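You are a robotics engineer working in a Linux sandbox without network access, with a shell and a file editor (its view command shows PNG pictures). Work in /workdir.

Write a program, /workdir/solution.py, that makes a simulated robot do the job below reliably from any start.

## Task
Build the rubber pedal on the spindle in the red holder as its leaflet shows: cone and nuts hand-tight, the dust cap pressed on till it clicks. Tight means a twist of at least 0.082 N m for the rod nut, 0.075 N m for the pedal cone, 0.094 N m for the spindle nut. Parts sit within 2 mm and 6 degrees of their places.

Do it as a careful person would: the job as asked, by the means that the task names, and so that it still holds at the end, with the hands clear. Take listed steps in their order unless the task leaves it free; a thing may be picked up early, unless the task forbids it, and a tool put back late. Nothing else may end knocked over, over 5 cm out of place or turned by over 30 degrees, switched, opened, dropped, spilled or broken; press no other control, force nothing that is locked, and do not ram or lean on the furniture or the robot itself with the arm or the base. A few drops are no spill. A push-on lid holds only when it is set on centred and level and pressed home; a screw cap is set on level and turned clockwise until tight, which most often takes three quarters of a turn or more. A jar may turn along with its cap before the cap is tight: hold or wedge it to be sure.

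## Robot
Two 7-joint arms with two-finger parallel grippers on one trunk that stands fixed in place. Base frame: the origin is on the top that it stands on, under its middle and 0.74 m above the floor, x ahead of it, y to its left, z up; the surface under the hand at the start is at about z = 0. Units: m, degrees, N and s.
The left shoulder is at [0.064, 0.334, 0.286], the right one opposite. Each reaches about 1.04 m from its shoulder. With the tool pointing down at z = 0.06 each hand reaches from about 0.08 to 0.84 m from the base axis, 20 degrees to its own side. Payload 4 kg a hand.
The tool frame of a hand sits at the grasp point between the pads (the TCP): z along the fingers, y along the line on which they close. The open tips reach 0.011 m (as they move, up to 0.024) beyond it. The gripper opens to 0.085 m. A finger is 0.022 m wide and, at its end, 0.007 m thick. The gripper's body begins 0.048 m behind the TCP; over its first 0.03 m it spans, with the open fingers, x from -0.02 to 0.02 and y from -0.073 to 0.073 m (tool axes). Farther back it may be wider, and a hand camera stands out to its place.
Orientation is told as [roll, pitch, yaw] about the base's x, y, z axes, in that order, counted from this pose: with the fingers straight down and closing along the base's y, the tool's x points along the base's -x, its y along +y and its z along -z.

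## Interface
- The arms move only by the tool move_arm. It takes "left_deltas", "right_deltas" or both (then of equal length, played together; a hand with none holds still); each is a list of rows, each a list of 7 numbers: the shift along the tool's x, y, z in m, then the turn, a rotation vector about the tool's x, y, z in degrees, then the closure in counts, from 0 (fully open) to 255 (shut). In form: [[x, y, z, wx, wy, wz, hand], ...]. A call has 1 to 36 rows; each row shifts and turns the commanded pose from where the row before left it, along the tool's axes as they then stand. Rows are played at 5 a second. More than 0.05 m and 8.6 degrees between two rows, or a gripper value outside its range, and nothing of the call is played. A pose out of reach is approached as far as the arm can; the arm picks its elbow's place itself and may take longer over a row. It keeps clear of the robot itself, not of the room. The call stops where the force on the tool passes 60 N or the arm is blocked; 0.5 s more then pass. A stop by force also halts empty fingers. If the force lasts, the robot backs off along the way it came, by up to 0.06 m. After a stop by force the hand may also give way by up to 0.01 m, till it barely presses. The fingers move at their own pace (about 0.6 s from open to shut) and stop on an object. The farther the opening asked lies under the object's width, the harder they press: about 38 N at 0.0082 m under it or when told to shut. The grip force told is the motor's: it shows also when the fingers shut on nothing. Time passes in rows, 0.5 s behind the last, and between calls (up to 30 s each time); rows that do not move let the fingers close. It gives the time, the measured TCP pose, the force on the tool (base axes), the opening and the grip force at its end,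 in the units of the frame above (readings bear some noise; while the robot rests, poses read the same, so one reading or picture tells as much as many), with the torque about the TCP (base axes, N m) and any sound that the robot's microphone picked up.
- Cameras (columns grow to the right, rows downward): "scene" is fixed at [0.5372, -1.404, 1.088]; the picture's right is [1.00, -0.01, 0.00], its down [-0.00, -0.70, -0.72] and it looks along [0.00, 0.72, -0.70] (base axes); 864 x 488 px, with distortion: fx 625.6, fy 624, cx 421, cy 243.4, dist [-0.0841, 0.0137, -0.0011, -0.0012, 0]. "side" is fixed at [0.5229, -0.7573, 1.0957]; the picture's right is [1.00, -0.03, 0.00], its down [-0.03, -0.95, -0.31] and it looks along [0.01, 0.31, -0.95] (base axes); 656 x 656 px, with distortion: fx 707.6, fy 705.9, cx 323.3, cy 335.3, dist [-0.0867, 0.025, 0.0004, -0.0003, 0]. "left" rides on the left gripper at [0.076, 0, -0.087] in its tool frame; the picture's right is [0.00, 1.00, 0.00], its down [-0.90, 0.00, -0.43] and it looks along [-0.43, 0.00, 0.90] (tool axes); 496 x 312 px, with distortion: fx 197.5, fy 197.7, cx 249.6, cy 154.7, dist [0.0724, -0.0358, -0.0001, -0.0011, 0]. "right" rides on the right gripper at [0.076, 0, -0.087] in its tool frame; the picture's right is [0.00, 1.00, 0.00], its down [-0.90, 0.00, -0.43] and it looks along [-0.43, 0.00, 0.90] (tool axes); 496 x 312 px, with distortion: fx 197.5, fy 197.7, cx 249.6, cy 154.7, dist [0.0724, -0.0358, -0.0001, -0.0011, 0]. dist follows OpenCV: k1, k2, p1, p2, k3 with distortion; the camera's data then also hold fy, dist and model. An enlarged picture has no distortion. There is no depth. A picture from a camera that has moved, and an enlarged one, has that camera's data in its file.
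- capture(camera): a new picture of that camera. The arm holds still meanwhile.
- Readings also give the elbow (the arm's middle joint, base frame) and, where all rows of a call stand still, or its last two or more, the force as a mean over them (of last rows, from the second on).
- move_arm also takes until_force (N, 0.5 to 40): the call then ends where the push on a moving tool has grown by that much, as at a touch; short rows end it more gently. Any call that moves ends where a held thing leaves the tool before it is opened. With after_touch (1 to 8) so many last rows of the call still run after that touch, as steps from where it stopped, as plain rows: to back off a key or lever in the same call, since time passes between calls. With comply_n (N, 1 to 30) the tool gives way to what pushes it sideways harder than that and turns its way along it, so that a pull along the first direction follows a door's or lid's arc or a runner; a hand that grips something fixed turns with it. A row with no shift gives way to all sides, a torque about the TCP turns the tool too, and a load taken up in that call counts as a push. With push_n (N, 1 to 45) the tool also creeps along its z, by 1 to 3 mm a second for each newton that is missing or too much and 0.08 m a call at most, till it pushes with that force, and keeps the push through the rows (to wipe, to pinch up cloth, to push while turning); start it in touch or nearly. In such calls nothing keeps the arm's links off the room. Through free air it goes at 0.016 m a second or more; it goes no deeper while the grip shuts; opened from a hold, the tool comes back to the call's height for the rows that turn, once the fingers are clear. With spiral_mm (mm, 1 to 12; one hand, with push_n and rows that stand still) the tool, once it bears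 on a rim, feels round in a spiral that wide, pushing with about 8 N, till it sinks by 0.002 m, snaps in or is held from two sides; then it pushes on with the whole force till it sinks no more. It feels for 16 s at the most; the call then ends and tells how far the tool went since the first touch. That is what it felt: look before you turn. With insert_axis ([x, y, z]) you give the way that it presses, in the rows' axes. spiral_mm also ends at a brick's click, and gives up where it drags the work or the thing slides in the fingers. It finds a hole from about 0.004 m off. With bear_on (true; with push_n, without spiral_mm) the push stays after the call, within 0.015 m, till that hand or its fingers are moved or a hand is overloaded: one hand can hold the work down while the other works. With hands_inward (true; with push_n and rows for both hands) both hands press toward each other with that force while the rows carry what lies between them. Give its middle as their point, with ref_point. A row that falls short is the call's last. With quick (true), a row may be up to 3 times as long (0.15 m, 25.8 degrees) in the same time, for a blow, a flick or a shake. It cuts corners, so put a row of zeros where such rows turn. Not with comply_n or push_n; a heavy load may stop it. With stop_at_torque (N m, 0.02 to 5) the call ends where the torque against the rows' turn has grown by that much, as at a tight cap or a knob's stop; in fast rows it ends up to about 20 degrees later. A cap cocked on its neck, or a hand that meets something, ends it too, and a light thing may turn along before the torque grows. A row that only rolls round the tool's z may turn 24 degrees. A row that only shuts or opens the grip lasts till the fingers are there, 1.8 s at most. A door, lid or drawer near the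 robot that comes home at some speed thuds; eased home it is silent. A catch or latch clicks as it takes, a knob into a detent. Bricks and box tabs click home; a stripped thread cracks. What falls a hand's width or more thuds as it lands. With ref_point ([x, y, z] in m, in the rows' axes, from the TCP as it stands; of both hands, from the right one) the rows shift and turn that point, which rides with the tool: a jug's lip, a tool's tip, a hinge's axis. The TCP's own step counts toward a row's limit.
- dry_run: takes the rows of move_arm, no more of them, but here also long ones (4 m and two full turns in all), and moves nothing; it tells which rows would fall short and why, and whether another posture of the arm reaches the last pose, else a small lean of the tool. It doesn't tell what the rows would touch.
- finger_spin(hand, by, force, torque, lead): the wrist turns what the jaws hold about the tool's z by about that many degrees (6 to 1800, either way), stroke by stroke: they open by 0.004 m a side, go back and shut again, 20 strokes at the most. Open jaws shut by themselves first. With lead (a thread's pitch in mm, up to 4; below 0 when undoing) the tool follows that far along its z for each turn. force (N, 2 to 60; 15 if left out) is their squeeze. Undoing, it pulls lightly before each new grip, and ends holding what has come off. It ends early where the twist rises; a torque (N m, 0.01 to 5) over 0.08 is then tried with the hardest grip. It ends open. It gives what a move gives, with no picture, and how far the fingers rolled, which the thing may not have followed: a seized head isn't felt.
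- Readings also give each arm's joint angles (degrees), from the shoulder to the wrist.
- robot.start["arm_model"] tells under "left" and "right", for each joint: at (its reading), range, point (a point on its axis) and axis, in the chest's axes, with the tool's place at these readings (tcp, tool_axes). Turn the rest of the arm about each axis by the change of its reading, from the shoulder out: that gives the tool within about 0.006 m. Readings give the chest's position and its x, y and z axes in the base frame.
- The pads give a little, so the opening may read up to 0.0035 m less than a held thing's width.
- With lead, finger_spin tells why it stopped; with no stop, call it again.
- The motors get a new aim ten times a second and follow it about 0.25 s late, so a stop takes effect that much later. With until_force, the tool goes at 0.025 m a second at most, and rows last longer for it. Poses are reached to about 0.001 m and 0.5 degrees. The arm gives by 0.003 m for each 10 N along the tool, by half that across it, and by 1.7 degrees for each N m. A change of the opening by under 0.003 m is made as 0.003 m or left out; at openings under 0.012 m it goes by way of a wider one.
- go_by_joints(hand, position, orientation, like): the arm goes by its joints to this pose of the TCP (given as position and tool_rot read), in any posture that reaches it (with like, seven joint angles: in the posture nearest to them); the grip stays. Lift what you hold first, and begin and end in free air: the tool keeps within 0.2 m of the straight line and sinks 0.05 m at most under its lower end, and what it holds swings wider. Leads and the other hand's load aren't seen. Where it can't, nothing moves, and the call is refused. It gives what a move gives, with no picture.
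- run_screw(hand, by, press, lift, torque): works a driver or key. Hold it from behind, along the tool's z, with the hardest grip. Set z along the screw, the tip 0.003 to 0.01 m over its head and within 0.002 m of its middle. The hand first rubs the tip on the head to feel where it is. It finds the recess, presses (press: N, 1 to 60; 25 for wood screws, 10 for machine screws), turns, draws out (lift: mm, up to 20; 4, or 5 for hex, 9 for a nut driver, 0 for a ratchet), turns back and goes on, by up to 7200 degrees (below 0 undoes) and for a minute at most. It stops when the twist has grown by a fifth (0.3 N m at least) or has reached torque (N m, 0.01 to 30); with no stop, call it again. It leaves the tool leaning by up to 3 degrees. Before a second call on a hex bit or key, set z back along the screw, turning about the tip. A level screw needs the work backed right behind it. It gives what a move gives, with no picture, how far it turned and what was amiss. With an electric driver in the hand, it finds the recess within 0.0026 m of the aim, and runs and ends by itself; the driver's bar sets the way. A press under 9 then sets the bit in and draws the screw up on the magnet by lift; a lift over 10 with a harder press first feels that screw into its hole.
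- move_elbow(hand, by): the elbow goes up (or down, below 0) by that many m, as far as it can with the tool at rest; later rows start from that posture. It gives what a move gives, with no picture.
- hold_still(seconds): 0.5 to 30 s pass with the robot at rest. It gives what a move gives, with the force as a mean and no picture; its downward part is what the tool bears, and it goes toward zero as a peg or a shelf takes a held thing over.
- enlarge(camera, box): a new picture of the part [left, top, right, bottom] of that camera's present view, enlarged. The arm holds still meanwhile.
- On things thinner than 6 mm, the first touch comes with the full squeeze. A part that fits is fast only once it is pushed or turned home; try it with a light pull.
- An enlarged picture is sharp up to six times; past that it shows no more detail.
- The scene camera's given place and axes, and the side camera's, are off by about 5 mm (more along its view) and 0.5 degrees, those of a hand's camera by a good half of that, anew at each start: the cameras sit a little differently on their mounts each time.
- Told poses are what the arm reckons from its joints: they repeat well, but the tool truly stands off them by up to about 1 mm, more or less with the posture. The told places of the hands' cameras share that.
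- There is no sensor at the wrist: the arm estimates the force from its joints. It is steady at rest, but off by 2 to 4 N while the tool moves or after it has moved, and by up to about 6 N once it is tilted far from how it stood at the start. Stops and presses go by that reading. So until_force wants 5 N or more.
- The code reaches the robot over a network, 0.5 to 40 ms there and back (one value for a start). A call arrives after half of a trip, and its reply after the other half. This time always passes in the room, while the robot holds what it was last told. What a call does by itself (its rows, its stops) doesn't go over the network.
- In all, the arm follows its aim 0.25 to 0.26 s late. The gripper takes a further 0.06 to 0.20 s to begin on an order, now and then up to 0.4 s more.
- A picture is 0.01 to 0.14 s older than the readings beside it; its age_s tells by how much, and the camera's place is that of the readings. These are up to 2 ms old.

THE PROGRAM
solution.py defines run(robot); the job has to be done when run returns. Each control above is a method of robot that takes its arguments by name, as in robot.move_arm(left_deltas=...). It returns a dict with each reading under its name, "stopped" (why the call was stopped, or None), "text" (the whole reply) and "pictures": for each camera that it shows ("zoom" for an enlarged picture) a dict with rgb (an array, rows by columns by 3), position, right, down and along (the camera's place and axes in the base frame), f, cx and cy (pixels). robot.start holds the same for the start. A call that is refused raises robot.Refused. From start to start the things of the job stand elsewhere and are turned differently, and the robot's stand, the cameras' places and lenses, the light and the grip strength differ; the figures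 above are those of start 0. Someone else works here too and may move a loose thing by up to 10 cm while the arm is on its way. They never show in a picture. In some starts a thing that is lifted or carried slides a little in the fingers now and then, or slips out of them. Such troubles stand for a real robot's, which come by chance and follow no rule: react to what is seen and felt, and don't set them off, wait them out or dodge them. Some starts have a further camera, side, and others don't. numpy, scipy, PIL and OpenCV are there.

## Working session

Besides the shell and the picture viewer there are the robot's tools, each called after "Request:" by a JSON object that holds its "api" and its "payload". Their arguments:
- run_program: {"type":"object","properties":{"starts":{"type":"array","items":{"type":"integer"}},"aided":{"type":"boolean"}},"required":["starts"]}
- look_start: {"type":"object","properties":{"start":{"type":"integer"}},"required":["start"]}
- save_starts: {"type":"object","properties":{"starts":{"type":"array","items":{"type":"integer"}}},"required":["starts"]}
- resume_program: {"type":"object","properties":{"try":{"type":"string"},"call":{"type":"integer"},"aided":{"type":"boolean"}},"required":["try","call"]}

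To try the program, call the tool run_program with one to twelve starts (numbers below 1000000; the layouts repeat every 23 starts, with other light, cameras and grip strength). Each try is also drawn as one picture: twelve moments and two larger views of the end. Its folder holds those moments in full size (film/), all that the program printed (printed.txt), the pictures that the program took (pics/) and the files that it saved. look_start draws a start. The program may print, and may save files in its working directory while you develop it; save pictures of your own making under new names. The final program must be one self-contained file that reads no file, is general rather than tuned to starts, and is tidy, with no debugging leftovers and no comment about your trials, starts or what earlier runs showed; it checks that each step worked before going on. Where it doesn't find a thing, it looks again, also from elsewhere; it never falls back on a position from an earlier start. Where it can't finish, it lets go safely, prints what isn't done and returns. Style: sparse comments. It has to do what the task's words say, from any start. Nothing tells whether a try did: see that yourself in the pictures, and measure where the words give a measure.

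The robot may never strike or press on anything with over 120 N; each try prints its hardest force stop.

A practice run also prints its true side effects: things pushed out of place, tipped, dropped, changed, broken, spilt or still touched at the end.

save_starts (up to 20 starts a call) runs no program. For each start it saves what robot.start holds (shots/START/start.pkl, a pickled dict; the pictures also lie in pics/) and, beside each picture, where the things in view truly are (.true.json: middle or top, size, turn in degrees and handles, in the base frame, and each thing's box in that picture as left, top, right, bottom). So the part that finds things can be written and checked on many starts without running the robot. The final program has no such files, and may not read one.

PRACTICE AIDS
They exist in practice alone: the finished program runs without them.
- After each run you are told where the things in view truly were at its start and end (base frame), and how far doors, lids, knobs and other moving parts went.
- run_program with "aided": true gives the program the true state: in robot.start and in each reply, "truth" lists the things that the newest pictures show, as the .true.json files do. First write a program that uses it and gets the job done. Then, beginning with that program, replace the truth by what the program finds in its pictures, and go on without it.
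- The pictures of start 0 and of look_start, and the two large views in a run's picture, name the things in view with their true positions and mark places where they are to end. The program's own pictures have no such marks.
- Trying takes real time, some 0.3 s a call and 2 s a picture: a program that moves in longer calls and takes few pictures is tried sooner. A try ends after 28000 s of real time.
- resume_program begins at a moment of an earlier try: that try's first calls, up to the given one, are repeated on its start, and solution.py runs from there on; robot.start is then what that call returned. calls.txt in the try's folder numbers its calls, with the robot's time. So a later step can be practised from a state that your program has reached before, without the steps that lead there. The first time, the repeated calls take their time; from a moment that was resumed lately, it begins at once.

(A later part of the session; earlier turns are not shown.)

```bash
cd /workdir && cat src/f_finding.py src/i_run.py exp/dev.py exp/drop.py exp/full.py
```

```text
# The leaflet is an A3 board that leans back by 30 degrees; its frame is in the middle of its lower edge.

SLOPE = Pose([0, 0, 3], turn([-30, 0, 0]))


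def leaflet_rim(margin):
    x, z = 210 + margin, -margin
    return SLOPE(np.vstack([line((-x, 0, z), (x, 0, z), 30, 0.02), *(line((s * x, 0, 0), (s * x, 0, 150), 10, 0.05) for s in (-1, 1))])[:, :3])


def leaflet_solids(pose):
    back = [(0, 150 - y, 211, y, 0, 0, 258 - 3.46 * y) for y in (15, 30, 45, 60, 72)]
    return solids(pose @ SLOPE, (0, 2, 211, 4, 0, -2, 298)) + solids(pose, *back)


STATIONS = [(200, -40, 15, 20), (40, -80, 15, 10), (80, -160, 90, 10), (80, 0, 90, 20), (-280, -120, 60, 10),
            (-320, 70, 45, 20), (-340, 30, 0, 10)]


class Finder(Bench):
    """Finds the leaflet and the loose parts."""

    def __init__(self, robot):
        super().__init__(robot)
        self.green, self.failures = None, []

    def greenness(self, view, points):
        return np.exp(-0.5 * (((view.tones(points) - self.green)[..., 1:] / 0.09) ** 2).sum(-1))

    def likeness(self, view, kind, pose):
        off = np.maximum(np.median(view.tones(pose(kind.face)), 0) - self.green, [-9, -9, -0.7]) - kind.tone
        return np.exp(-0.5 * ((off / [0.5, 0.13, 0.2]) ** 2).sum())

    def find_leaflet(self, views):
        ring = self.holder(np.vstack([circle(radius, 0)[:, :3] for radius in (80, 100, 120)]))
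        self.green = np.median(np.vstack([view.tones(ring)[view.inside(view.project(ring))] for view in views]), 0)
        best = vec(0, 180, 0)
        for half, step in (((150, 100, 30), (15, 10, 3)), ((16, 12, 4), (2, 2, 1))):
            options = best + lattice(*map(steps, half, step))
            poses = [self.holder @ Pose([u, v, 0], about_z(yaw)) for u, v, yaw in options]
            inner, outer = (np.array([pose(rim) for pose in poses]) for rim in (leaflet_rim(-step[1]), leaflet_rim(step[1])))
            scores = sum(((self.greenness(view, outer) - self.greenness(view, inner))
                          * view.inside(view.project(inner)) * view.inside(view.project(outer))).mean(1) for view in views)
            best = options[scores.argmax()]
        log('leaflet', best, scores.max())
        if scores.max() < 0.5:
            raise Trouble('the leaflet was not found')
        leaflet = poses[scores.argmax()]
        self.scenery['leaflet'] = leaflet_solids(leaflet) + solids(leaflet, (0, 400, 900, 200, 0, 0, 1200))

    def merit(self, views, kind, pose):
        """Refines the pose in each view that shows it; returns the best, and how sure the best two are of the part."""
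        found = []
        for view in views:
            if view.inside(view.project(pose(kind.face)), 8).all() and not self.hidden(pose(kind.face[:1]), view.camera.p, self.parts).any():
                seen, share = fit_pose([view], kind.outline, pose, [1, 1, 0.1, 0, 0, 3 * bool(kind.period)], reaches=(3, 2))
                model = placed(kind.outline(seen.inverse()(view.camera.p)), seen)
                found.append((seen, view.agreement(model, 0.5) * self.likeness(view, kind, seen)))
        found = sorted(found, key=lambda f: -f[1])[:2] or [(pose, 0.)]
        return found[0][0], 0.7 * found[0][1] + 0.3 * found[-1][1] * (0.8 if len(found) == 1 else 1)

    def candidates(self, views, kind, rest):
        """The places in the panoramas that look like the part, the likeliest first."""
        model = kind.outline(400 * UP)
        size = np.linalg.norm(model[:, :2], axis=1).max()
        pixel = np.clip(size / 20, 0.6, 1.5)
        yaws = np.arange(0, kind.period or 1, min(12, 130 * pixel / size))
        found = []
        for view in views:
            near, far = view.on_level(view.size * [[0.5, 1], [0.5, 0]], model[0, 2])
            frame = Pose((near + far) / 2 * [1, 1, 0] + (self.holder.p[2] + rest) * UP, about_z(bearing(far - near)))
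            peaks = view.matches(model, frame, (np.linalg.norm(far - near) / 2, 380), pixel, yaws, 60)
            peaks = [(pose, score * self.likeness(view, kind, pose)) for pose, score in peaks]
            peaks = [peak for peak in peaks if peak[1] > 0.1 and not self.hidden(peak[0](kind.face[:1]), view.camera.p, self.parts).any()]
            found += [self.merit(views, kind, pose) for pose, _ in sorted(peaks, key=lambda peak: -peak[1])[:5]]
        return sorted(found, key=lambda f: -f[1])

    def survey(self, shift=(0, 0, 0)):
        """Panoramas of the whole bench, from stations in the holder's frame: x, y, heading and tilt."""
        views = []
        self.set_gap(85)
        for x, y, heading, tilt in STATIONS:
            tool = self.camera.tool_for(self.holder(vec(x, y, 420) + shift), [self.holder.yaw + heading, tilt, 0])
            if self.hand.reaches(tool) and self.space().clearance(tool) > 20:
                self.travel(tool)
                views.append(self.camera.panorama())
        return views

    def missing(self):
        return [part for part in self.parts if part.lost]

    def gather(self, views, least=0.3):
        """Lays the lost parts where the views show them, the surest first. One that was seen before may have fallen."""
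        wanted = {(part.kind.upright, part.kind.upright.rest) for part in self.missing()}
        strays = {part.kind.upright for part in self.missing() if part.pose}
        wanted |= {(kind, 0) for kind in [*SUPPORTS, *FALLEN] if kind.upright in strays}
        found = [(kind, pose, merit - self.doubt(kind, pose))
                 for kind, rest in wanted for pose, merit in self.candidates(views, kind, rest)]
        for kind, pose, merit in sorted(found, key=lambda f: -f[2]):
            parts = [part for part in self.missing() if part.kind.upright is kind.upright]
            if parts and merit > least and self.vacant(kind, pose):
                log('found', kind.name, type(kind).__name__, kind.height, pose.p, pose.yaw, merit)
                parts[0].kind = kind
                parts[0].lay(pose)

    def doubt(self, kind, pose):
        failures = sum(other is kind and np.linalg.norm(pose.p - place) < 7 for other, place in self.failures)
        return 0.2 * failures + max(0, np.linalg.norm(pose.p - self.holder.p) - 330) / 1000

    def vacant(self, kind, pose):
        footprints = np.array(self.scenery['holder'] + [row for part in self.parts for row in part.solids()])
        footprints[:, 14] = 200
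        return distances(pose(kind.face), footprints).min() > 0

    def give_up_on(self, part):
        """The part is not where, or not how, it seemed to lie."""
        self.failures.append((part.kind, part.pose.p))
        part.lost = True

    def take_stock(self, earlier=()):
        for shift in ((0, 0, 0), (-50, -40, -50), (40, -30, -30)):
            views = [*earlier, *self.survey(shift)]
            if 'leaflet' not in self.scenery:
                self.find_leaflet(views)
            self.gather(views)
            if not self.missing():
                return
        raise Trouble('not found: ' + ', '.join(part.kind.name for part in self.missing()))

    def find_again(self, part):
        """Looks for a part that is not where it was: first round that place, then all over the bench."""
        place, views = part.pose.p * [1, 1, 0], []
        out = toward(bearing(place - self.hand.shoulder))
        self.set_gap(85)
        for ahead in (-60, 0, 60):
            with contextlib.suppress(Trouble):
                self.overlook(place + ahead * out + 70 * UP, 300, aside=-70 * out, without=self.parts)
                views.append(self.camera.panorama())
        self.gather(views, 0.5)
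        if part.lost:
            self.take_stock(views)


def run(robot):
    builder = Builder(robot)
    try:
        builder.prepare()
        builder.build()
        print('The pedal is built.')
    except (Trouble, robot.Refused) as trouble:
        print(f'Stopped: {trouble}. Not done:', ', '.join(step[0].name for step in builder.steps()[builder.done:]))
    with contextlib.suppress(Trouble, robot.Refused):
        builder.withdraw()


import pickle, time, sys, os
np.set_printoptions(suppress=True,precision=2,linewidth=200)
VIEWS=[]; SHOWN=[]; LABEL=['']; CALLS=[0]; ROBOT=[None]
def _recorded(f):
    def g(self,*a,**k):
        v=f(self,*a,**k); v.label=LABEL[0]; v.gap=self.hand.gap; v.q=self.hand.joints
        VIEWS.append(dict(jpg=cv2.imencode('.jpg',v.rgb,[1,97,cv2.IMWRITE_JPEG_SAMPLING_FACTOR,cv2.IMWRITE_JPEG_SAMPLING_FACTOR_444])[1],f=v.f,cx=v.centre[0],cy=v.centre[1],position=v.told.p/1000,right=v.told.R[:,0],down=v.told.R[:,1],along=v.told.R[:,2],label=v.label,gap=v.gap,q=v.q,p=self.hand.pose.p,R=self.hand.pose.R,cp=self.correction.p,cR=self.correction.R))
        v.n=len(VIEWS)-1; VIEWS[-1]['truth']=getattr(self.hand.robot,'seen',None) if 'seen' in self.hand.robot.__dict__ else None; VIEWS[-1]['call']=CALLS[0]
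        return v
    return g
Camera.look=_recorded(Camera.look); Camera.panorama=_recorded(Camera.panorama)
LOG=open('log.txt','w')
def log(*a,show=None,loud=False,scene=None,step=None):
    if step: world(step); save(step,step.done); LABEL[0]=f'{a[1]} {a[2]}'
    t=' '.join(f'{x:.2f}' if isinstance(x,(float,np.floating)) else str(x) for x in a)
    if show:
        v,o,p=show; VIEWS[v.n]['label']+=' '+str(a[0]); VIEWS[v.n]['pose']=(p.p,p.R); t+=f' #{v.n}'
        VIEWS[v.n]['model']=v.project(placed(o(p.inverse()(v.camera.p)),p)[:,:3])
    LOG.write(f'[{CALLS[0]}] {t}\n'); LOG.flush()
    if loud and 'induced' not in t: print(t)
    if scene: world(scene,f'{scene.done}_{CALLS[0]}')
def dump(**k):
    pickle.dump(VIEWS,open('views.pkl','wb')); pickle.dump(k,open('extra.pkl','wb'))
class Counted:
    def __init__(s,r): s.r=r; s.start=r.start; s.Refused=r.Refused; s.truth={}; s.last=None; ROBOT[0]=s
    def __getattr__(s,n):
        f=getattr(s.r,n)
        def g(**k):
            CALLS[0]+=1; o=f(**k); s.last=o if 'time_s' in o else s.last
            if o.get('heard'): log('HEARD',o['heard'])
            if o.get('stopped') and n!='finger_spin' and 'push on the tool' not in o['stopped']: log('STOPPED',n,o['stopped'])
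            if 'truth' in o and n=='enlarge':
                for t in o['truth']: s.truth.setdefault(t['name'],[]).append((CALLS[0],t['centre'],t['yaw'],t['tilt']))
                if VIEWS is not None: s.seen=o['truth']
            return o
        return g
KINDS={k.name:k for k in list(globals().values()) if isinstance(k,Kind)}; KINDS.update({f'fallen{i}':k for i,k in enumerate(FALLEN)})
def pk(p): return None if p is None else (p.p,p.R)
def save(job,name):
    pickle.dump(dict(calls=CALLS[0],corr=pk(job.camera.correction),holder=pk(job.holder),scenery=job.scenery,told=pk(job.camera.told),parts=[(f'fallen{FALLEN.index(p.kind)}' if p.kind in FALLEN else p.kind.name,pk(p.pose),p.fitted,p.support) for p in job.parts],green=job.green,
      held=job.parts.index(job.held) if job.held else None,grip=pk(job.grip),width=getattr(job,'width',0),aim=job.hand.aim,angles=job.hand.angles,count=job.hand.count,
      start={k:v for k,v in job.robot.start.items()}),open(f'state_{name}.pkl','wb'))
    log('SAVED',name,'call',CALLS[0])
def restore(cls,robot,path):
    s=pickle.load(open('/workdir/runs/'+path,'rb')); now=robot.start; robot.start=s['start']; job=cls(robot); CALLS[0]=s['calls']
    job.hand.read(now if 'right_position' in now else robot.hold_still(seconds=0.5)); job.hand.aim,job.hand.angles,job.hand.count=s['aim'],s['angles'],s['count']
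    job.camera.correction=Pose(*s['corr']); job.holder=Pose(*s['holder']); job.scenery=s['scenery']; job.width=s['width']
    job.green=s['green']
    job.parts=[]
    if 'told' in s: job.camera.told=Pose(*s['told'])
    for n,p,f,sup in s['parts']:
        q=Part(KINDS[n]); q.lay(Pose(*p)); q.fitted=f; q.support=sup; q.seat=q.pose if f else None; job.parts.append(q)
    job.done=sum(q.fitted for q in job.parts)
    if s['held'] is not None: job.held=job.parts[s['held']]; job.grip=Pose(*s['grip'])
    return job
TRUE={'dust seal':SEAL,'pedal ball race':RACE,'inner plate':INNER_PLATE,'pedal barrel':BARREL,'tread block':BLOCK,'pedal reflector':REFLECTOR,'outer plate':OUTER_PLATE,'race cup':CUP,'brass washer':WASHER,'rod nut':ROD_NUT,'pedal cone':CONE,'spindle nut':SPINDLE_NUT}
def from_truth(job):
    for t in job.robot.start['truth']:
        k=TRUE.get(t['name'])
        if k: job.parts.append(Part(k,Pose([1000*t['centre'][0],1000*t['centre'][1],k.rest],about_z(t['yaw']))))
def snap(job,name,cam='scene',half=110,z=80):
    c=job.robot.start['pictures'][cam]; d=np.c_[c['right'],c['down'],c['along']].T@(job.holder.p+[0,0,z]-1000*np.array(c['position']))
    u=d[:2]/d[2]*c['f']+[c['cx'],c['cy']]; h=half/d[2]*c['f']
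    o=job.robot.enlarge(camera=cam,box=[float(x) for x in (u[0]-h,u[1]-h,u[0]+h,u[1]+h)])
    cv2.imwrite(f'snap_{name}.png',o['pictures']['zoom']['rgb'][...,::-1])
    for t in o.get('truth',[]):
        q=job.holder.inverse()(1000*np.array(t['centre']))
        if np.linalg.norm(q[:2])<50 and (q[2]>100 or "all" in name): log('  true',t['name'],q.round(1),t['foot_top_z'],'yaw',wrap(t['yaw']-job.holder.yaw),'tilt',t['tilt'])
def brief(o): return ' | '.join(l for l in o['text'].splitlines() if not l.startswith(('left_','chest','right_joint','right_elbow','right_pos','right_tool','right_ft','truth')))
TRUE['pedal dust cap']=CAP
def true_offset(job,pose):
    k=job.held.kind; mid=pose([0,0,k.height/2 if k is not INNER_PLATE else 39.3])
    c=[t for t in job.robot.__dict__.get('seen',[]) if TRUE.get(t['name']) is k]
    if not c: return None
    t=min(c,key=lambda t:np.linalg.norm(1000*np.array(t['centre'])-mid))
    return f"{job.hand.pose.R.T@(1000*np.array(t['centre'])-mid)} tilt {t['tilt']} dyaw {wrap(t['yaw']-pose.yaw,k.period or 1):.1f}"
WORLD={}
def world(job,name=None):
    if 'truth' not in job.robot.start: return
    c=job.robot.start['pictures']['scene']; d=np.c_[c['right'],c['down'],c['along']].T@(vec(640,-380,0)-1000*np.array(c['position']))
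    u=d[:2]/d[2]*c['f']+[c['cx'],c['cy']]; h=430/d[2]*c['f']
    o=job.robot.r.enlarge(camera='scene',box=[float(x) for x in np.clip((u[0]-h,u[1]-h*.7,u[0]+h,u[1]+h*.6),0,list(c['rgb'].shape[1::-1])*2)]); CALLS[0]+=1
    if name: cv2.imwrite(f'snap_{name}.png',o['pictures']['zoom']['rgb'][...,::-1])
    if not WORLD:
        for t in job.robot.start['truth']: WORLD.setdefault(t['name'],[]).append(1000*np.array(t['centre']))
    for t in o.get('truth',[]):
        p=1000*np.array(t['centre']); old=WORLD.setdefault(t['name'],[])
        if min([np.linalg.norm(p-q) for q in old],default=9)>2:
            old.append(p); log('  WORLD',t['name'],p.round(1),'holder',job.holder.inverse()(p).round(1),'yaw',t['yaw'],'tilt',t['tilt'])
RESUME=None; UNTIL=17; DROPS={3,4,5,6,7,13,14,16}
def run(robot):
    import traceback,random
    rng=random.Random(int(1e5*robot.start['right_position'][0])+1)
    robot=Counted(robot); job=restore(Builder,robot,RESUME) if RESUME else Builder(robot)
    bring=job.bring; hand=job.hand
    def dropping(place):
        if job.done not in DROPS: return bring(place)
        DROPS.remove(job.done); kind=job.held.kind; space=job.space(); rows=np.array(job.obstacles())
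        for n in range(3000):
            p=job.holder([rng.uniform(-230,170),rng.uniform(-110,70),0])
            if distances(p[None]+3*UP,rows).min()<55-n/100: continue
            lean=rng.uniform(58,70) if kind in (BLOCK,CAP,CONE) else rng.uniform(0,25)
            R=turn(lean*toward(rng.uniform(0,360)))@about_z(rng.uniform(0,360))
            pose=Pose(p-R@[0,0,kind.height/2],R); pose=pose.moved(UP*((30 if lean>30 else 70)-pose(kind.hull)[:,2].min())); tool=pose@job.grip.inverse()
            if hand.reaches(tool,20) and space.clearance(tool)>12 and space.lowest(tool)>10 and space.way(hand.pose,tool) and space.passable([tool,space.raised(tool,160)],5): break
        else: log('NO DROP'); return bring(place)
        job.travel(tool); hand.grip(job.width+14); hand.wait(); hand.wait(); log('DROP',kind.name,job.holder.inverse()(p),lean)
        raise Trouble('induced drop')
    job.bring=dropping
    try:
        try:
            if not RESUME: LABEL[0]='pano'; job.prepare(); log('cal',job.camera.correction.p,job.holder.p,job.holder.yaw)
            every=job.steps; job.steps=lambda:every()[:UNTIL]
            job.build(); print('ALL DONE')
        except (Trouble,robot.Refused) as e: log('GAVE UP',job.done,e,loud=True)
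        job.withdraw(); world(job); save(job,'end')
    except Exception as e: log('CRASH',traceback.format_exc()); print('CRASH',repr(e)[:100])
    finally: dump(truth=robot.truth,holder=pk(job.holder))
RESUME=None; UNTIL=17
def run(robot):
    import traceback
    robot=Counted(robot); job=restore(Builder,robot,RESUME) if RESUME else Builder(robot)
    try:
        try:
            if not RESUME: LABEL[0]='pano'; job.prepare(); log('cal',job.camera.correction.p,job.holder.p,job.holder.yaw)
            every=job.steps; job.steps=lambda:every()[:UNTIL]
            job.build(); print('ALL DONE')
        except (Trouble,robot.Refused) as e: log('GAVE UP',job.done,e,loud=True)
        job.withdraw(); world(job); save(job,'end')
    except Exception as e: log('CRASH',traceback.format_exc()); print('CRASH',repr(e)[:100])
    finally: dump(truth=robot.truth,holder=pk(job.holder))
```

```bash
cd /workdir && cat src/g_handling.py
```

```text
def grip_for(kind, heading, width, tilt=0., roll=0., room=np.inf, way=UPRIGHT):
    """The part's pose in the tool's frame, given the room under the part. Of a tilted pad only the lower corner reaches it."""
    s, c, depth = np.sin(np.radians(abs(tilt))), np.cos(np.radians(tilt)), min(kind.depth, kind.pinch + max(room, 0) - 0.4)
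    if depth < 22 * s:
        x, back = np.sign(tilt) * (depth / (2 * s) - 11), depth / (2 * c)
    else:
        x, back = 0., (depth - 11 * s) / c
    R = attitude([heading, tilt, roll])
    return Pose(way(kind.upright.pinch * UP) - R @ [x, 0, tip_reach(width) - back], R).inverse()


def rights(grip):
    """Whether a part, taken like this as it lies, comes upright with the hand tilted by 50 and the camera above it."""
    return grip.R[:, 2] @ vec(0.766, 0, -0.643) > 0.99


class Place:
    """Where a part goes: its seat, the height at which it meets its guide, and the guide's outline and pose."""

    def __init__(self, seat, entry, outline, guide):
        self.seat, self.entry, self.outline, self.guide = seat, entry, outline, guide


class Handler(Finder):
    """Picks parts up and brings them over their places."""

    def __init__(self, robot):
        super().__init__(robot)
        self.width = self.shown = 0.

    def sight(self, part):
        """Measures a loose part from above; returns the view if it is there."""
        kind = part.kind
        self.overlook(part.top, 185, without=[part])
        view = self.camera.look(part.pose(kind.hull), 12)
        turns = [a + b for a in (range(0, 360, 90) if kind is BLOCK else [0]) for b in kind.turns]
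        outline = self.visible(kind.outline, part.pose, [part])
        pose, share = spot(view, outline, part.pose, 8, [1, 1, 0.3, 0, 0, 3 * bool(kind.period)], turns)
        log('sight', kind.name, pose.p, pose.yaw, share, self.likeness(view, kind, pose), show=(view, outline, pose))
        if share > 0.38 and self.likeness(view, kind, pose) > 0.03:
            part.lay(pose)
            return view
        return None

    def seatings(self, kind, grip, width, seat):
        """The ways to hold the part at its seat: cost, the part's pose, and how far above it the hand must let go."""
        space, options = Space(self.hand, self.obstacles(), width + 6), []
        for yaw in np.arange(0, 360, kind.period or 15):
            pose = seat @ Pose([0, 0, 0], about_z(yaw))
            tool = pose @ grip.inverse()
            if not (self.hand.reaches(tool, 4) and self.hand.reaches(tool.moved((152 + 0.3 * kind.height - seat.p[2]) * UP), 4)):
                continue
            for above in (0, 2, 4, 6, 9, 12, 15, 18, 22, 26, 30, 35, 40, 45):
                room = space.clearance(tool.moved(above * UP))
                if room > 1.5:
                    _, bend, twist = np.abs(self.hand.posture(tool)[:3])
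                    strain = twist / 15 + max(0, twist - 120) / 3 + max(0, bend - 75) / 2
                    options.append((2 * above + 3 * max(0, 4 - room) + strain, pose, above))
                    break
        return sorted(options, key=lambda o: o[0])

    def ways(self, part):
        """How a part may be turned. Of a block or cap on its side, a look at both ends tells which is the top."""
        kind, scores = part.kind.upright, []
        if kind is part.kind or kind not in (BLOCK, CAP):
            return part.kind.ways
        for way in part.kind.ways:
            pose = part.pose @ way
            top = pose(kind.height * UP)
            self.overlook(top, 140, aside=120 * pose.R[:, 2], without=[part])
            view = self.camera.look(top, 26)
            scores.append(self.top_likeness(view, kind, pose))
        return [part.kind.ways[np.argmax(scores)]]

    def top_likeness(self, view, kind, pose):
        outline = block_top_outline if kind is BLOCK else kind.outline
        fits = [fit_pose([view], outline, pose @ Pose([0, 0, 0], about_z(a)), [1, 1, 1, 0, 0, 0]) for a in range(0, 360, 90)]
        seen, share = max(fits, key=lambda f: f[1])
        log('end', share, [round(f[1], 2) for f in fits], np.median(view.tones(pose(kind.face)), 0) - self.green, show=(view, outline, seen))
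        return share

    def plan_grip(self, part, seat):
        """The best way to take the part: its pose in the tool's frame, the width between the pads, and how it is turned."""
        kind, options = part.kind, []
        rolls = steps(12 * (kind is OUTER_PLATE), 4)
        for way, (heading, width, awkward), tilt, roll in itertools.product(self.ways(part), kind.holds, kind.tilts, rolls):
            grip = grip_for(kind, heading, width, tilt, roll, (part.pose.p - self.holder.p)[2], way)
            tool = part.pose @ grip.inverse()
            backward = tilt < 0 and tool.R[:, 0] @ toward(bearing(tool.p - self.hand.shoulder)) < -0.85 * np.cos(np.radians(tilt))
            if not backward and self.hand.reaches(tool, 3) and self.hand.reaches(tool.moved(30 * UP), 3):
                twist = abs(self.hand.posture(tool)[2])
                cost = abs(tilt) / 2 + 8 * abs(roll) + twist / 20 + max(0, twist - 130) / 3 + awkward
                cost += 50 * (kind in FALLEN and not rights(grip @ way))
                options.append((cost, grip, width, way, tool, (heading * bool(kind.period), tilt, roll)))
        best, spaces, seated = (np.inf,), {}, {}
        for cost, grip, width, way, tool, key in sorted(options, key=lambda o: o[0]):
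            if cost >= best[0]:
                break
            if key not in seated:
                seated[key] = 0 if kind in FALLEN else min((o[0] for o in self.seatings(kind, grip, width, seat)), default=np.inf)
            cost += seated[key]
            if cost < best[0]:
                space = spaces.setdefault(width, Space(self.hand, self.obstacles([part]), width + 11))
                room = min(space.clearance(tool), 2 * space.clearance(tool.moved(30 * UP)) - 4)
                blind = self.hidden(part.pose(kind.face[::3]), tool(self.camera.mount.p) + 18 * UP, [part]).mean()
                cost += 4 * max(0, 9 - room) + 15 * blind if room > 1 else np.inf
                if cost < best[0] and space.way(self.hand.pose, tool.moved(30 * UP)):
                    best = cost, grip, width, way, room
        if best[0] == np.inf:
            raise Trouble(f'the {kind.name} cannot be reached')
        log('grip', kind.name, best[0], angles_of((part.pose @ best[1].inverse()).R), best[2], 'room', best[4], 'slant', 180 - (best[1] @ best[3]).lean)
        return best[1:4]

    def fetch(self, part, seat):
        """Takes a loose part up, wherever it has got to.

        One that lies badly on its side is laid elsewhere first, and a fallen block is stood up to see where its slot faces.
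        """
        for _ in range(7):
            if part.lost:
                self.find_again(part)
            above, kind = self.sight(part), part.kind
            if not above:
                self.give_up_on(part)
                continue
            grip, width, way = self.plan_grip(part, seat)
            self.pick(part, grip, width, way, above)
            if kind in FALLEN and not rights(grip @ way):
                self.set_aside(kind, way, grip_for(kind, 0, width, kind.tilts[0], room=0, way=kind.ways[0]) @ kind.ways[0])
            elif kind in FALLEN and kind.upright is BLOCK:
                self.set_aside(BLOCK, UPRIGHT, self.grip)
            else:
                return
        raise Trouble(f'the {part.kind.name} was not found again')

    def pick(self, part, grip, width, way, above):
        hand, kind = self.hand, part.kind
        self.set_gap(width + 11)
        lift = (kind.height - kind.pinch + kind.depth + 10) * UP
        self.travel((part.pose @ grip.inverse()).moved(lift))
        view = self.camera.look(part.pose(kind.hull), 5)
        outline = self.visible(kind.outline, part.pose, [part])
        near, share = spot(view, outline, part.pose, 2, [1, 1, 0.3, 0, 0, 2 * bool(kind.period)])
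        log('hover', near.p - part.pose.p, share, show=(view, outline, near))
        if share < 0.3:
            raise Trouble(f'the {kind.name} has been moved')
        start = Pose((near.p + part.pose.p) / 2, near.R)
        part.pose, share = fit_pose([above, view], outline, start, [1, 1, 1, 0, 0, 2 * bool(kind.period)])
        log('both', part.pose.p, part.pose.yaw, share)
        tool = part.pose @ grip.inverse()
        hand.settle(tool.moved(lift), tries=3)
        self.descend(tool)
        if part.top[2] < self.holder.p[2] + 6:
            hand.shift(-5 * UP, 0.5, until_force=6)
            log('touch', tool.inverse()(hand.pose.p), hand.force, self.space().lowest(hand.pose))
            part.pose.p[2] += hand.pose.p[2] - tool.p[2]
        before = hand.pose
        hand.grip(max(width - 10, 0))
        log('gap', hand.gap, hand.squeeze, hand.force)
        self.width = width
        if not self.holding():
            self.give_up_on(part)
            raise Trouble(f'the {kind.name} was not gripped')
        part.kind, part.pose = kind.upright, part.pose @ way
        self.held, self.grip = part, before.inverse() @ part.pose
        self.grip.p[1] -= self.grip(part.kind.pinch * UP)[1]
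        self.check_grip(lifted=False)
        hand.shift((35 if kind is REFLECTOR else 14) * UP, 3)
        self.check_grip()

    def descend(self, tool):
        """Lowers the open fingers round a part."""
        for _ in range(2):
            if not self.hand.shift(tool.p - self.hand.pose.p, 3, until_force=8):
                break
        log('at', tool.inverse()(self.hand.pose.p))
        if np.linalg.norm(self.hand.pose.p - tool.p) > 2.4:
            raise Trouble('the fingers met something on their way down')

    def holding(self):
        return max(self.width - 4.5, 1.2) < self.hand.gap < self.width + 2.5

    def check_grip(self, lifted=True, pushed=False):
        """Measures how the part sits in the fingers, and returns the share of it that lies on edges.

        Once lifted it may have slid along the pads; if pushed, it may have swung about them.
        """
        kind = self.held.kind
        if not self.holding():
            raise Trouble(f'the {kind.name} has slipped out')
        hull = (self.hand.pose @ self.grip)(kind.hull)
        view = self.camera.look(np.vstack([hull, hull - 8 * UP]), 6)
        tool, grip = view.told @ self.camera.told.inverse(), self.grip
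        pose, pivot = tool @ grip, kind.pinch * UP
        normal = max((UP, pose.R[:, 2]), key=lambda way: abs(way @ (view.camera.p - pose(pivot))))
        axes = np.c_[np.cross(tool.R[:, 1], normal), tool.R[:, 1], normal]
        shown = kind.outline if lifted and not pushed else self.visible(kind.outline, pose, [self.held])

        def outline(eye):
            model = shown(eye)
            x, y, z = np.abs(grip(model[:, :3]).T)
            return model[(y < self.hand.gap / 2 - 0.7) | (x > 12) | (z > tip_reach(self.hand.gap))]

        def refined(starts, shifts, spread):
            start, _ = search(view, outline, starts, shifts, 1.5)
            return fit_pose([view], outline, start, spread, pivot, (4, 3, 2.5, 2), axes)

        if lifted:
            before, long = pose, np.ptp(kind.hull, axis=0).max()
            pose, share = refined([before], np.zeros((1, 3)), [0.3, 0.3, 0.3, 0.5, 0.5, 1])
            swing, play = (16, 3) if long > 60 else (50 * pushed, 0.5)
            slides = [(UP, 0, 0.03)] if pushed else [(UP, 0.3 * kind.height + 2, 0.15), (np.cross(axes[:, 1], UP), 0.3 * long, 0.25)]
            found = [(pose, share, 0.)]
            for (way, far, margin), yaw in itertools.product(slides if pushed or share < 0.85 * self.shown else [], steps(play, 1.5)):
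                starts = [before.turned(angle * axes[:, 1] + yaw * UP, before(pivot)) for angle in steps(swing, 2)]
                found.append((*refined(starts, steps(far, 0.4)[:, None] * way, [0.4, 0.4, 0.5, play, play, play + 0.5]), margin))
            pose, share, _ = max(found, key=lambda f: f[1] - f[2])
        else:
            pose, share = refined([pose], lattice(steps(3.5, 0.25), steps(1, 0.25), [0]) @ axes.T, [0.6, 0.6, 0.02, 0.5, 0.3, 1])
            self.shown = max(share, 0.6)
        self.grip = tool.inverse() @ pose
        log('held', self.grip(pivot) - grip(pivot), Rotation.from_matrix(self.grip.R @ grip.R.T).as_rotvec(degrees=True), share, self.hand.gap, '| true', true_offset(self, pose), show=(view, outline, pose))
        return share

    def bring(self, place):
        """Holds the part just over its guide and notes its seat. Returns how far above the seat to let go."""
        part, kind = self.held, self.held.kind
        points = place.guide(place.outline(300 * UP)[:, :3])
        for _, part.seat, above in self.seatings(kind, self.grip, self.width, place.seat):
            lookout = self.lookout((part.seat @ self.grip.inverse()).R, points)
            if lookout and self.space().way(self.hand.pose, lookout):
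                break
        else:
            raise Trouble(f'the {kind.name} cannot be set on as it is held')
        log('seat', angles_of((part.seat @ self.grip.inverse()).R), above)
        self.travel(lookout)
        view = self.camera.look(points, 5)
        seen, share = spot(view, place.outline, place.guide, 2.5, [1, 1, 0.3, 0, 0, 2 * (kind in (OUTER_PLATE, REFLECTOR))])
        log('target', seen.p - place.guide.p, wrap(seen.yaw - place.guide.yaw), share, show=(view, place.outline, seen))
        if share > 0.4:
            part.seat = seen @ place.guide.inverse() @ part.seat
        self.travel(self.tool_at(place.entry + 6 + 0.3 * kind.height))
        self.check_grip()
        return above

    def tool_at(self, z, aside=(0, 0, 0)):
        """The tool's pose with the held part at the height z over its seat's place."""
        seat = self.held.seat
        return seat.moved((self.holder.p[2] + z - seat.p[2]) * UP + aside) @ self.grip.inverse()

    def lookout(self, R, points):
        """A pose of the tool from which the camera sees the points past the load, as steeply as may be."""
        space, middle = self.space(), points.mean(0)
        load = self.grip(self.held.kind.hull)
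        blind = self.camera.pixel(Pose([0, 0, 0]), np.vstack([load, finger_points(self.hand.gap)]))
        heading = angles_of(R)[0]
        for out, aside, up in sorted(lattice(range(-220, 221, 10), (0, -25, 25, -50, 50), range(125, 290, 15)),
                                     key=lambda o: np.hypot(o[0], o[1]) + o[2] / 4):
            eye = middle + about_z(heading) @ [out, aside, up]
            tool = Pose(eye - R @ self.camera.mount.p, R)
            uv = self.camera.pixel(tool, points[::4])
            if self.sees(tool, points[::4], 0.04) and np.linalg.norm(uv[:, None] - blind, axis=2).min() > 10:
                if self.hand.reaches(tool, 2) and space.clearance(tool) > 15 and space.lowest(tool) > 105:
                    return tool
        return None

    def height(self):
        return (self.hand.pose @ self.grip).p[2] - self.holder.p[2]

    def sink(self, z, step=1., force=8):
        """Lowers the held part to the height z; tells whether it got there."""
        for _ in range(4):
            before = self.height()
            stopped = self.hand.shift((z - before) * UP, step, until_force=force)
            log('sink', z, '->', (self.hand.pose @ self.grip).p - self.holder.p, self.hand.force, stopped)
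            if not self.holding():
                raise Trouble(f'the {self.held.kind.name} has slipped out')
            if not stopped or before - self.height() < 2 or self.height() < z + 1.5:
                break
        return self.height() < z + 1.8

    def line_up(self, z, aside=(0, 0, 0), **options):
        """Settles the held part at the height z over its seat, and again if it has shifted in the fingers meanwhile."""
        for _ in range(3):
            before = self.grip
            self.hand.settle(self.tool_at(z, aside), before.p, **options)
            self.check_grip()
            if np.linalg.norm(self.grip.p - before.p) < 0.7:
                return

    def enter(self, z, depth):
        """Threads the part on at the height z, feeling round a little if it stands on the guide's end."""
        hand = self.hand
        self.line_up(z + 5)
        log('settled', (hand.pose @ self.grip).p - self.held.seat.p)
        start, angles, stood = hand.aim, hand.angles, z
        for far, side in [(0, 0), *itertools.product((1.3, 2.6), (0, 180, 60, 240, 120, 300))]:
            if far:
                hand.play(hand.rows(start + far * toward(angles[0] + side), angles, 3) + hand.rest(1))
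            if self.sink(z - depth) or self.height() < stood - 2.3:
                return
            stood = max(stood, self.height())
        raise Trouble(f'the {self.held.kind.name} does not go on')

    def let_go(self):
        self.hand.grip(self.width + 6)
        self.held.pose, self.held = self.hand.pose @ self.grip, None
        self.rise()

    def set_aside(self, kind, way, next_grip):
        """Sets the held part on a free place in front of the holder, turned that way, where the next grip can take it."""
        hand, part, space = self.hand, self.held, Space(self.hand, self.obstacles(), self.width + 11)
        places = self.holder(lattice(range(-220, 221, 20), range(-140, 61, 20), [0]))
        room = np.minimum(distances(places, np.array(self.obstacles())).min(0), 70)
        for place in places[np.argsort(np.abs(np.linalg.norm(places - hand.shoulder, axis=1) - 620) / 10 - room)]:
            options = []
            for yaw in range(0, 360, 15):
                pose = Pose(place, about_z(yaw))
                tools = [pose.moved(z * UP) @ way @ grip.inverse() for grip in (self.grip, next_grip) for z in (0, 35, 120)]
                if all(hand.reaches(tool, 16) and space.clearance(tool) > 12 for tool in tools):
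                    options.append((max(max(abs(hand.posture(tool)[2]), 1.3 * hand.posture(tool)[1]) for tool in tools), yaw, pose))
            if options:
                pose = min(options)[2]
                log('aside', self.holder.inverse()(pose.p), pose.yaw, angles_of((pose @ way @ self.grip.inverse()).R))
                self.set_down(pose @ way)
                part.kind, part.pose = kind, pose
                return
        raise Trouble(f'there is no room to set the {kind.name} down')

    def set_down(self, pose):
        tool = pose @ self.grip.inverse()
        self.travel(tool.moved(35 * UP))
        self.hand.settle(tool.moved(20 * UP))
        self.hand.shift(-23 * UP, 1.5, until_force=6)
        self.let_go()
```

```bash
cd /workdir && cat src/h_building.py; cat tmp/t55.py; cat tmp/st.py; cat tmp/sub.py; cat lg.sh
```

```text
THREAD_STARTS = {ROD_NUT: 116., CONE: 117.5, SPINDLE_NUT: 135.8}
TIGHT = {ROD_NUT: 0.082, CONE: 0.075, SPINDLE_NUT: 0.094}


class Builder(Handler):
    """Takes the leaflet's steps, and checks each one."""

    def __init__(self, robot):
        super().__init__(robot)
        self.done = 0

    def fitted(self, kind):
        return [part.pose for part in self.parts if part.kind is kind and part.fitted]

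    def on_spindle(self, z):
        return Place(self.holder.moved(z * UP), SPINDLE_TOP, SPINDLE, self.holder)

    def on_rod(self, side, z):
        plate, out = self.fitted(INNER_PLATE)[0], self.holder.R @ about_z(side)
        rod = max((plate([x, 0, 0]) for x in (-ROD, ROD)), key=lambda foot: foot @ out[:, 0])
        return Place(Pose([*rod[:2], self.holder.p[2] + z], out), 38 + ROD_TOP, ROD_END, Pose(rod, out))

    def in_slot(self, side):
        block = max(self.fitted(BLOCK), key=lambda pose: pose.p @ toward(self.holder.yaw + side))
        return Place(block @ Pose([8.2, 0, 15]), 107, block_top_outline, block)

    def over_rods(self):
        plate = self.fitted(INNER_PLATE)[0]
        return Place(plate.moved(69 * UP), SPINDLE_TOP, rods_outline, plate)

    def steps(self):
        """Each step: the kind of part, what gives its place, what sets it on there, and what takes it home."""
        sides = (0, 180)
        return [(SEAL, lambda: self.on_spindle(30), self.slide_on, self.tamp),
                (RACE, lambda: self.on_spindle(34), self.slide_on, self.tamp),
                (INNER_PLATE, lambda: self.on_spindle(38), self.slide_on, self.tamp),
                (BARREL, lambda: self.on_spindle(41), self.slide_on, self.tamp),
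                *((BLOCK, lambda side=side: self.on_rod(side, 41), self.slide_on, self.tamp) for side in sides),
                *((REFLECTOR, lambda side=side: self.in_slot(side), self.slot_in, self.tamp) for side in sides),
                (OUTER_PLATE, self.over_rods, self.lay_on, self.tamp),
                *((ROD_NUT, lambda side=side: self.on_rod(side, 110), self.start_thread, self.screw_down) for side in sides),
                (CUP, lambda: self.on_spindle(107), self.slide_on, self.tamp),
                (RACE, lambda: self.on_spindle(112.7), self.slide_on, self.tamp),
                (CONE, lambda: self.on_spindle(114.7), self.start_thread, self.screw_down),
                (WASHER, lambda: self.on_spindle(128.2), self.slide_on, self.tamp),
                (SPINDLE_NUT, lambda: self.on_spindle(130.2), self.start_thread, self.screw_down),
                (CAP, lambda: self.on_spindle(112), self.cover, self.snap_on)]

    def release_at(self, z, above):
        """Lowers the part down its guide and lets it go above the height z; if it catches on the way, it is worked in."""
        hand, part = self.hand, self.held
        if self.height() > z + above + 8:
            self.sink(z + above + 4, 3)
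        if not self.sink(z + above - 2 * (above == 0)) and self.height() > z + above + 1.8:
            middle = hand.aim - 2 * UP
            hand.play([row for a in range(0, 721, 45) for row in hand.rows(middle + 1.3 * toward(a), hand.angles, 5)]
                      + hand.rows(middle, hand.angles, 5), until_force=12)
            self.sink(z + above - 2 * (above == 0))
        part.fitted = True
        self.let_go()
        part.pose = part.seat.moved((self.holder.p[2] + z - part.seat.p[2]) * UP)

    def slide_on(self, place):
        above, z = self.bring(place), (place.seat.p - self.holder.p)[2]
        self.enter(place.entry, min(6, place.entry - z - above))
        self.release_at(z, above)

    def slot_in(self, place):
        """The reflector comes down clear of the slot's back, is drawn in against it, and so passes behind the lips."""
        hand, (out, side, _) = self.hand, place.guide.R.T
        for offset in (0, 0, 0.7, -0.7, 1.3, -1.3):
            above = self.bring(place)
            self.line_up(110.5, 0.6 * out + offset * side, slack=place.guide.R * [0.6, 0.25, 1.2], tries=10)
            log('settled', place.guide.R.T @ ((hand.pose @ self.grip).p - self.held.seat.p))
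            if self.sink(105.3, force=6):
                hand.shift(-1.6 * out, 1)
                if self.sink(100, force=6) and self.check_grip(pushed=True) > 0.35:
                    log('foot', place.guide.inverse()((hand.pose @ self.grip).p), (hand.pose @ self.grip).lean)
                    if place.guide.inverse()((hand.pose @ self.grip).p)[0] < 11.5:
                        hand.shift(out - 3 * UP, 1)
                        return self.release_at(56, above)
            hand.shift((114 - self.height()) * UP, 3)
            self.check_grip(pushed=True)
        raise Trouble('the reflector does not go in')

    def lay_on(self, place):
        above = self.bring(place)
        self.enter(place.entry, 11)
        self.enter(38 + ROD_TOP, 6)
        self.release_at(107, above)

    def start_thread(self, place):
        start = THREAD_STARTS[self.held.kind]
        self.bring(place)
        self.enter(place.entry, min(6, place.entry - start + 1))
        self.release_at(start, 0)

    def cover(self, place):
        self.bring(place)
        self.hand.heard = ''
        self.enter(place.entry, 16)
        self.enter(118, 5)
        self.release_at(113, 0)

    def press(self, part, gap, force):
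        """Pushes on the part's face with the fingertips, this far apart, until it is at its seat or bears the force."""
        hand, face = self.hand, (part.kind.face[0, 2] + tip_reach(gap)) * UP
        self.set_gap(gap)
        space, ahead = Space(hand, self.obstacles([part]), gap), bearing(part.pose.p - hand.shoulder)
        tool = max((Pose(part.pose.p + face, attitude([ahead + side, 0, 0])) for side in sorted(steps(90, 15), key=abs)),
                   key=lambda tool: space.clearance(tool, 4))
        if space.clearance(tool.moved(10 * UP)) < 0.5:
            raise Trouble(f'the {part.kind.name} cannot be pressed home')
        self.travel(tool.moved(10 * UP))
        hand.shift(-(13 + (part.pose.p - part.seat.p)[2] + 0.3 * force) * UP, 1, until_force=force)
        log('press', hand.force, hand.pose.p - tool.p, hand.heard)
        self.rise()

    def tamp(self, part):
        if part.pose.p[2] > part.seat.p[2] + 1:
            self.press(part, 0 if part.kind is REFLECTOR else 11, 12)

    def snap_on(self, part):
        for force in (22, 38, None):
            if 'snap' in self.hand.heard or 'click' in self.hand.heard:
                return
            if force:
                self.press(part, 0, force)
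        raise Trouble('the dust cap did not click')

    def straddle(self, part):
        """Sets the upright hand round two flats of the part, with room to roll clockwise. Returns their width."""
        hand, kind, ahead = self.hand, part.kind, bearing(part.pose.p - self.hand.shoulder)
        heading, width, _ = min(kind.holds, key=lambda hold: 9 * hold[2] + abs(wrap(part.pose.yaw + hold[0] - ahead - 45)))
        tool = part.pose @ grip_for(kind, heading, width).inverse()
        self.set_gap(width + 8)
        self.travel(tool.moved(17 * UP))
        hand.settle(tool.moved(14 * UP))
        self.descend(tool)
        return width

    def run_down(self, part):
        """Spins the part down its thread, of 1 mm a turn, until it is snug."""
        hand, turns = self.hand, (part.pose.p - part.seat.p)[2]
        self.straddle(part)
        start, angles, rolled = hand.aim, hand.angles, 0.
        while rolled < 360 * (turns + 4):
            reply = hand.read(self.robot.finger_spin(hand=hand.side, by=720, lead=1., torque=0.05))
            hand.sync()
            log('spin', reply['fingers rolled'], reply['strokes'], reply['stopped'], hand.pose.p - start, hand.angles - angles, hand.gap)
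            rolled += max(reply['fingers rolled'], 90)
            if reply['stopped']:
                break
            hand.play(hand.rows(start - min(rolled / 360, turns) * UP, angles, 3) + hand.rest(1))
        self.rise()

    def tighten(self, part, twist):
        """Rolls the hardest grip slowly clockwise; tells whether the part took that twist."""
        hand, width = self.hand, self.straddle(part)
        hand.grip(0)
        gap, angles = hand.gap, hand.angles
        rows = [row for i in range(1, 37) for row in hand.rows(hand.aim, angles - [2.5 * i, 0, 0], 1)]
        stopped = abs(gap - width) < 1.5 and hand.play(rows, stop_at_torque=twist)
        log('tighten', twist, stopped, hand.angles - angles, 'gap', gap, hand.gap, hand.squeeze, hand.force)
        took = 'torque' in str(stopped) and abs(hand.gap - width) < 2
        hand.grip(width + 8)
        self.rise()
        return took

    def screw_down(self, part):
        self.run_down(part)
        for spare in (1.7, 1.7, 1.45, 1.25):
            self.inspect(part)
            if self.tighten(part, spare * TIGHT[part.kind]):
                return
        raise Trouble(f'the {part.kind.name} does not come tight')

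    def locate(self, part):
        """Measures a part on the pedal, from above and aslant. One that is not there is lost."""
        kind, seat = part.kind, part.seat
        outline = self.visible(rods_outline if kind is INNER_PLATE else kind.outline, seat, [part])
        turning, found = 3 * bool(kind.period), []
        self.set_gap(85)
        for aslant in ((0, -95, 0), (-60, -60, 0), (60, -60, 0)):
            views = []
            for aside in (vec(0, 0, 0), vec(*aslant)):
                self.overlook(seat.p * [1, 1, 0] + 150 * UP, 130, self.holder.yaw + 45 + aslant[0], self.holder.R @ aside, self.parts)
                views.append(self.camera.look(np.vstack([seat(kind.hull), seat([0, 0, kind.height + 12])]), 6))
            pose, _ = spot(views[0], outline, seat, 3, [1, 1, 0, 0, 0, turning], kind.turns)
            pose, _ = search(views[1], outline, [pose], lattice([0], [0], np.arange(-3, 14, 0.4)), 1.5)
            pose, share = fit_pose(views, outline, pose, [1, 1, 2, 0, 0, turning])
            off = pose.p - seat.p
            log('inspect', kind.name, off, wrap(pose.yaw - seat.yaw), share, show=(views[0], outline, pose))
            log('inspect2', show=(views[1], outline, pose))
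            log('likeness', max(self.likeness(view, kind, pose) for view in views))
            if share > 0.42 and np.linalg.norm(off[:2]) < 3.5 and max(self.likeness(view, kind, pose) for view in views) > 0.17:
                if off[2] < 3:
                    part.pose = Pose([*pose.p[:2], seat.p[2]], pose.R)
                    return
                found.append(pose)
        if found:
            part.pose = found[-1]
        else:
            part.lost, part.fitted = True, False

    def inspect(self, part):
        self.locate(part)
        if part.lost or part.pose.p[2] > part.seat.p[2] + 1:
            raise Trouble(f'the {part.kind.name} is not at its seat')

    def take_step(self, kind, place, set_on, take_home):
        part = min((part for part in self.parts if part.kind.upright is kind and not part.fitted),
                   key=lambda part: np.linalg.norm(part.pose.p - self.hand.shoulder))
        for tries_left in range(5, -1, -1):
            try:
                self.untwist()
                if part.fitted:
                    self.locate(part)
                if not part.fitted:
                    if not self.held:
                        self.fetch(part, place.seat)
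                    set_on(place)
                take_home(part)
                return self.inspect(part)
            except (Trouble, self.robot.Refused) as trouble:
                log('TROUBLE', self.done, str(trouble)[:110], loud=True, scene=self)
                if not tries_left:
                    raise
                self.recover()

    def recover(self):
        """Notes where a part has left the fingers, and gets the hand clear."""
        hand, part = self.hand, self.held
        hand.wait()
        hand.sync()
        if part and not self.holding():
            part.pose, self.held = hand.pose @ self.grip, None
            part.fitted = bool(part.seat) and np.linalg.norm((part.pose.p - part.seat.p)[:2]) < 10
            part.lost = not part.fitted
        if not self.held:
            hand.grip(hand.gap + 6)
        self.rise()

    def prepare(self):
        self.park_left_hand()
        self.find_holder()
        self.calibrate()
        self.take_stock()

    def build(self):
        for kind, place, set_on, take_home in self.steps()[self.done:]:
            log('=== STEP', self.done, kind.name, step=self)
            self.take_step(kind, place(), set_on, take_home)
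            self.done += 1

    def withdraw(self):
        """Empties the hand and takes it clear of the work."""
        self.recover()
        if self.held:
            self.set_down(self.held.pose)
        self.set_gap(85)
        inward = -toward(bearing(self.hand.pose.p - self.hand.shoulder))
        self.hand.move(self.space().raised(self.hand.pose.moved(40 * inward), 260.))
from tmp.st import *
import sys
from vw import drawn
ims=[];lab=[]
for run in sys.argv[1:]:
    V=views(G,run); R=load(run)
    for i,v in enumerate(V):
        if v.label.endswith('block end'):
            pose=Pose(*R[i]['pose']); out=[]
            k=int(np.argmax([(pose.R@about_z(a))[2,0]*-1 for a in range(0,360,90)]))
            pose=pose@Pose([0,0,0],about_z(90*k))
            for a in range(0,360,90):
                q=pose@Pose([0,0,0],about_z(a))
                notch,face=(np.median(v.tones(q(m[:,:3])),0) for m in (oblong(1.5,4,66)+[9.5,0,0,0,0,0],circle(5,66)))
                out.append(np.linalg.norm(notch-face))
            print(run,i,np.round(out,2)); ims.append(drawn(R[i])); lab.append(f'{i} {np.round(out,2)}')
sheet(ims[-12:],4,scale=0.6,labels=lab[-12:])
# offline job from a saved state
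from tmp.sv import *
import os,types
os.makedirs('/tmp/scratch',exist_ok=True); _c=os.getcwd(); os.chdir('/tmp/scratch'); exec(open('/workdir/exp/dev.py').read(),G); os.chdir(_c)
G['log']=lambda *a,**k:print(*[round(x,2) if isinstance(x,float) else x for x in a])
def job_at(path):
    s=pickle.load(open('/workdir/runs/'+path,'rb')); r=types.SimpleNamespace(start=s['start'])
    j=G['restore'](Builder,r,path); j.hand.pose=Pose(j.hand.aim,attitude(j.hand.angles)); return j
def sub(f,a,b,n=1):
    f='/workdir/'+f; s=open(f).read(); assert s.count(a)==n,(f,a,s.count(a)); open(f,'w').write(s.replace(a,b))
#!/bin/bash
# lg.sh RUN [grep-pattern]
grep -v "inspect2\|SAVED" runs/$1*/log.txt | grep -E "${2:-.}" | cut -c1-${W:-170}
```

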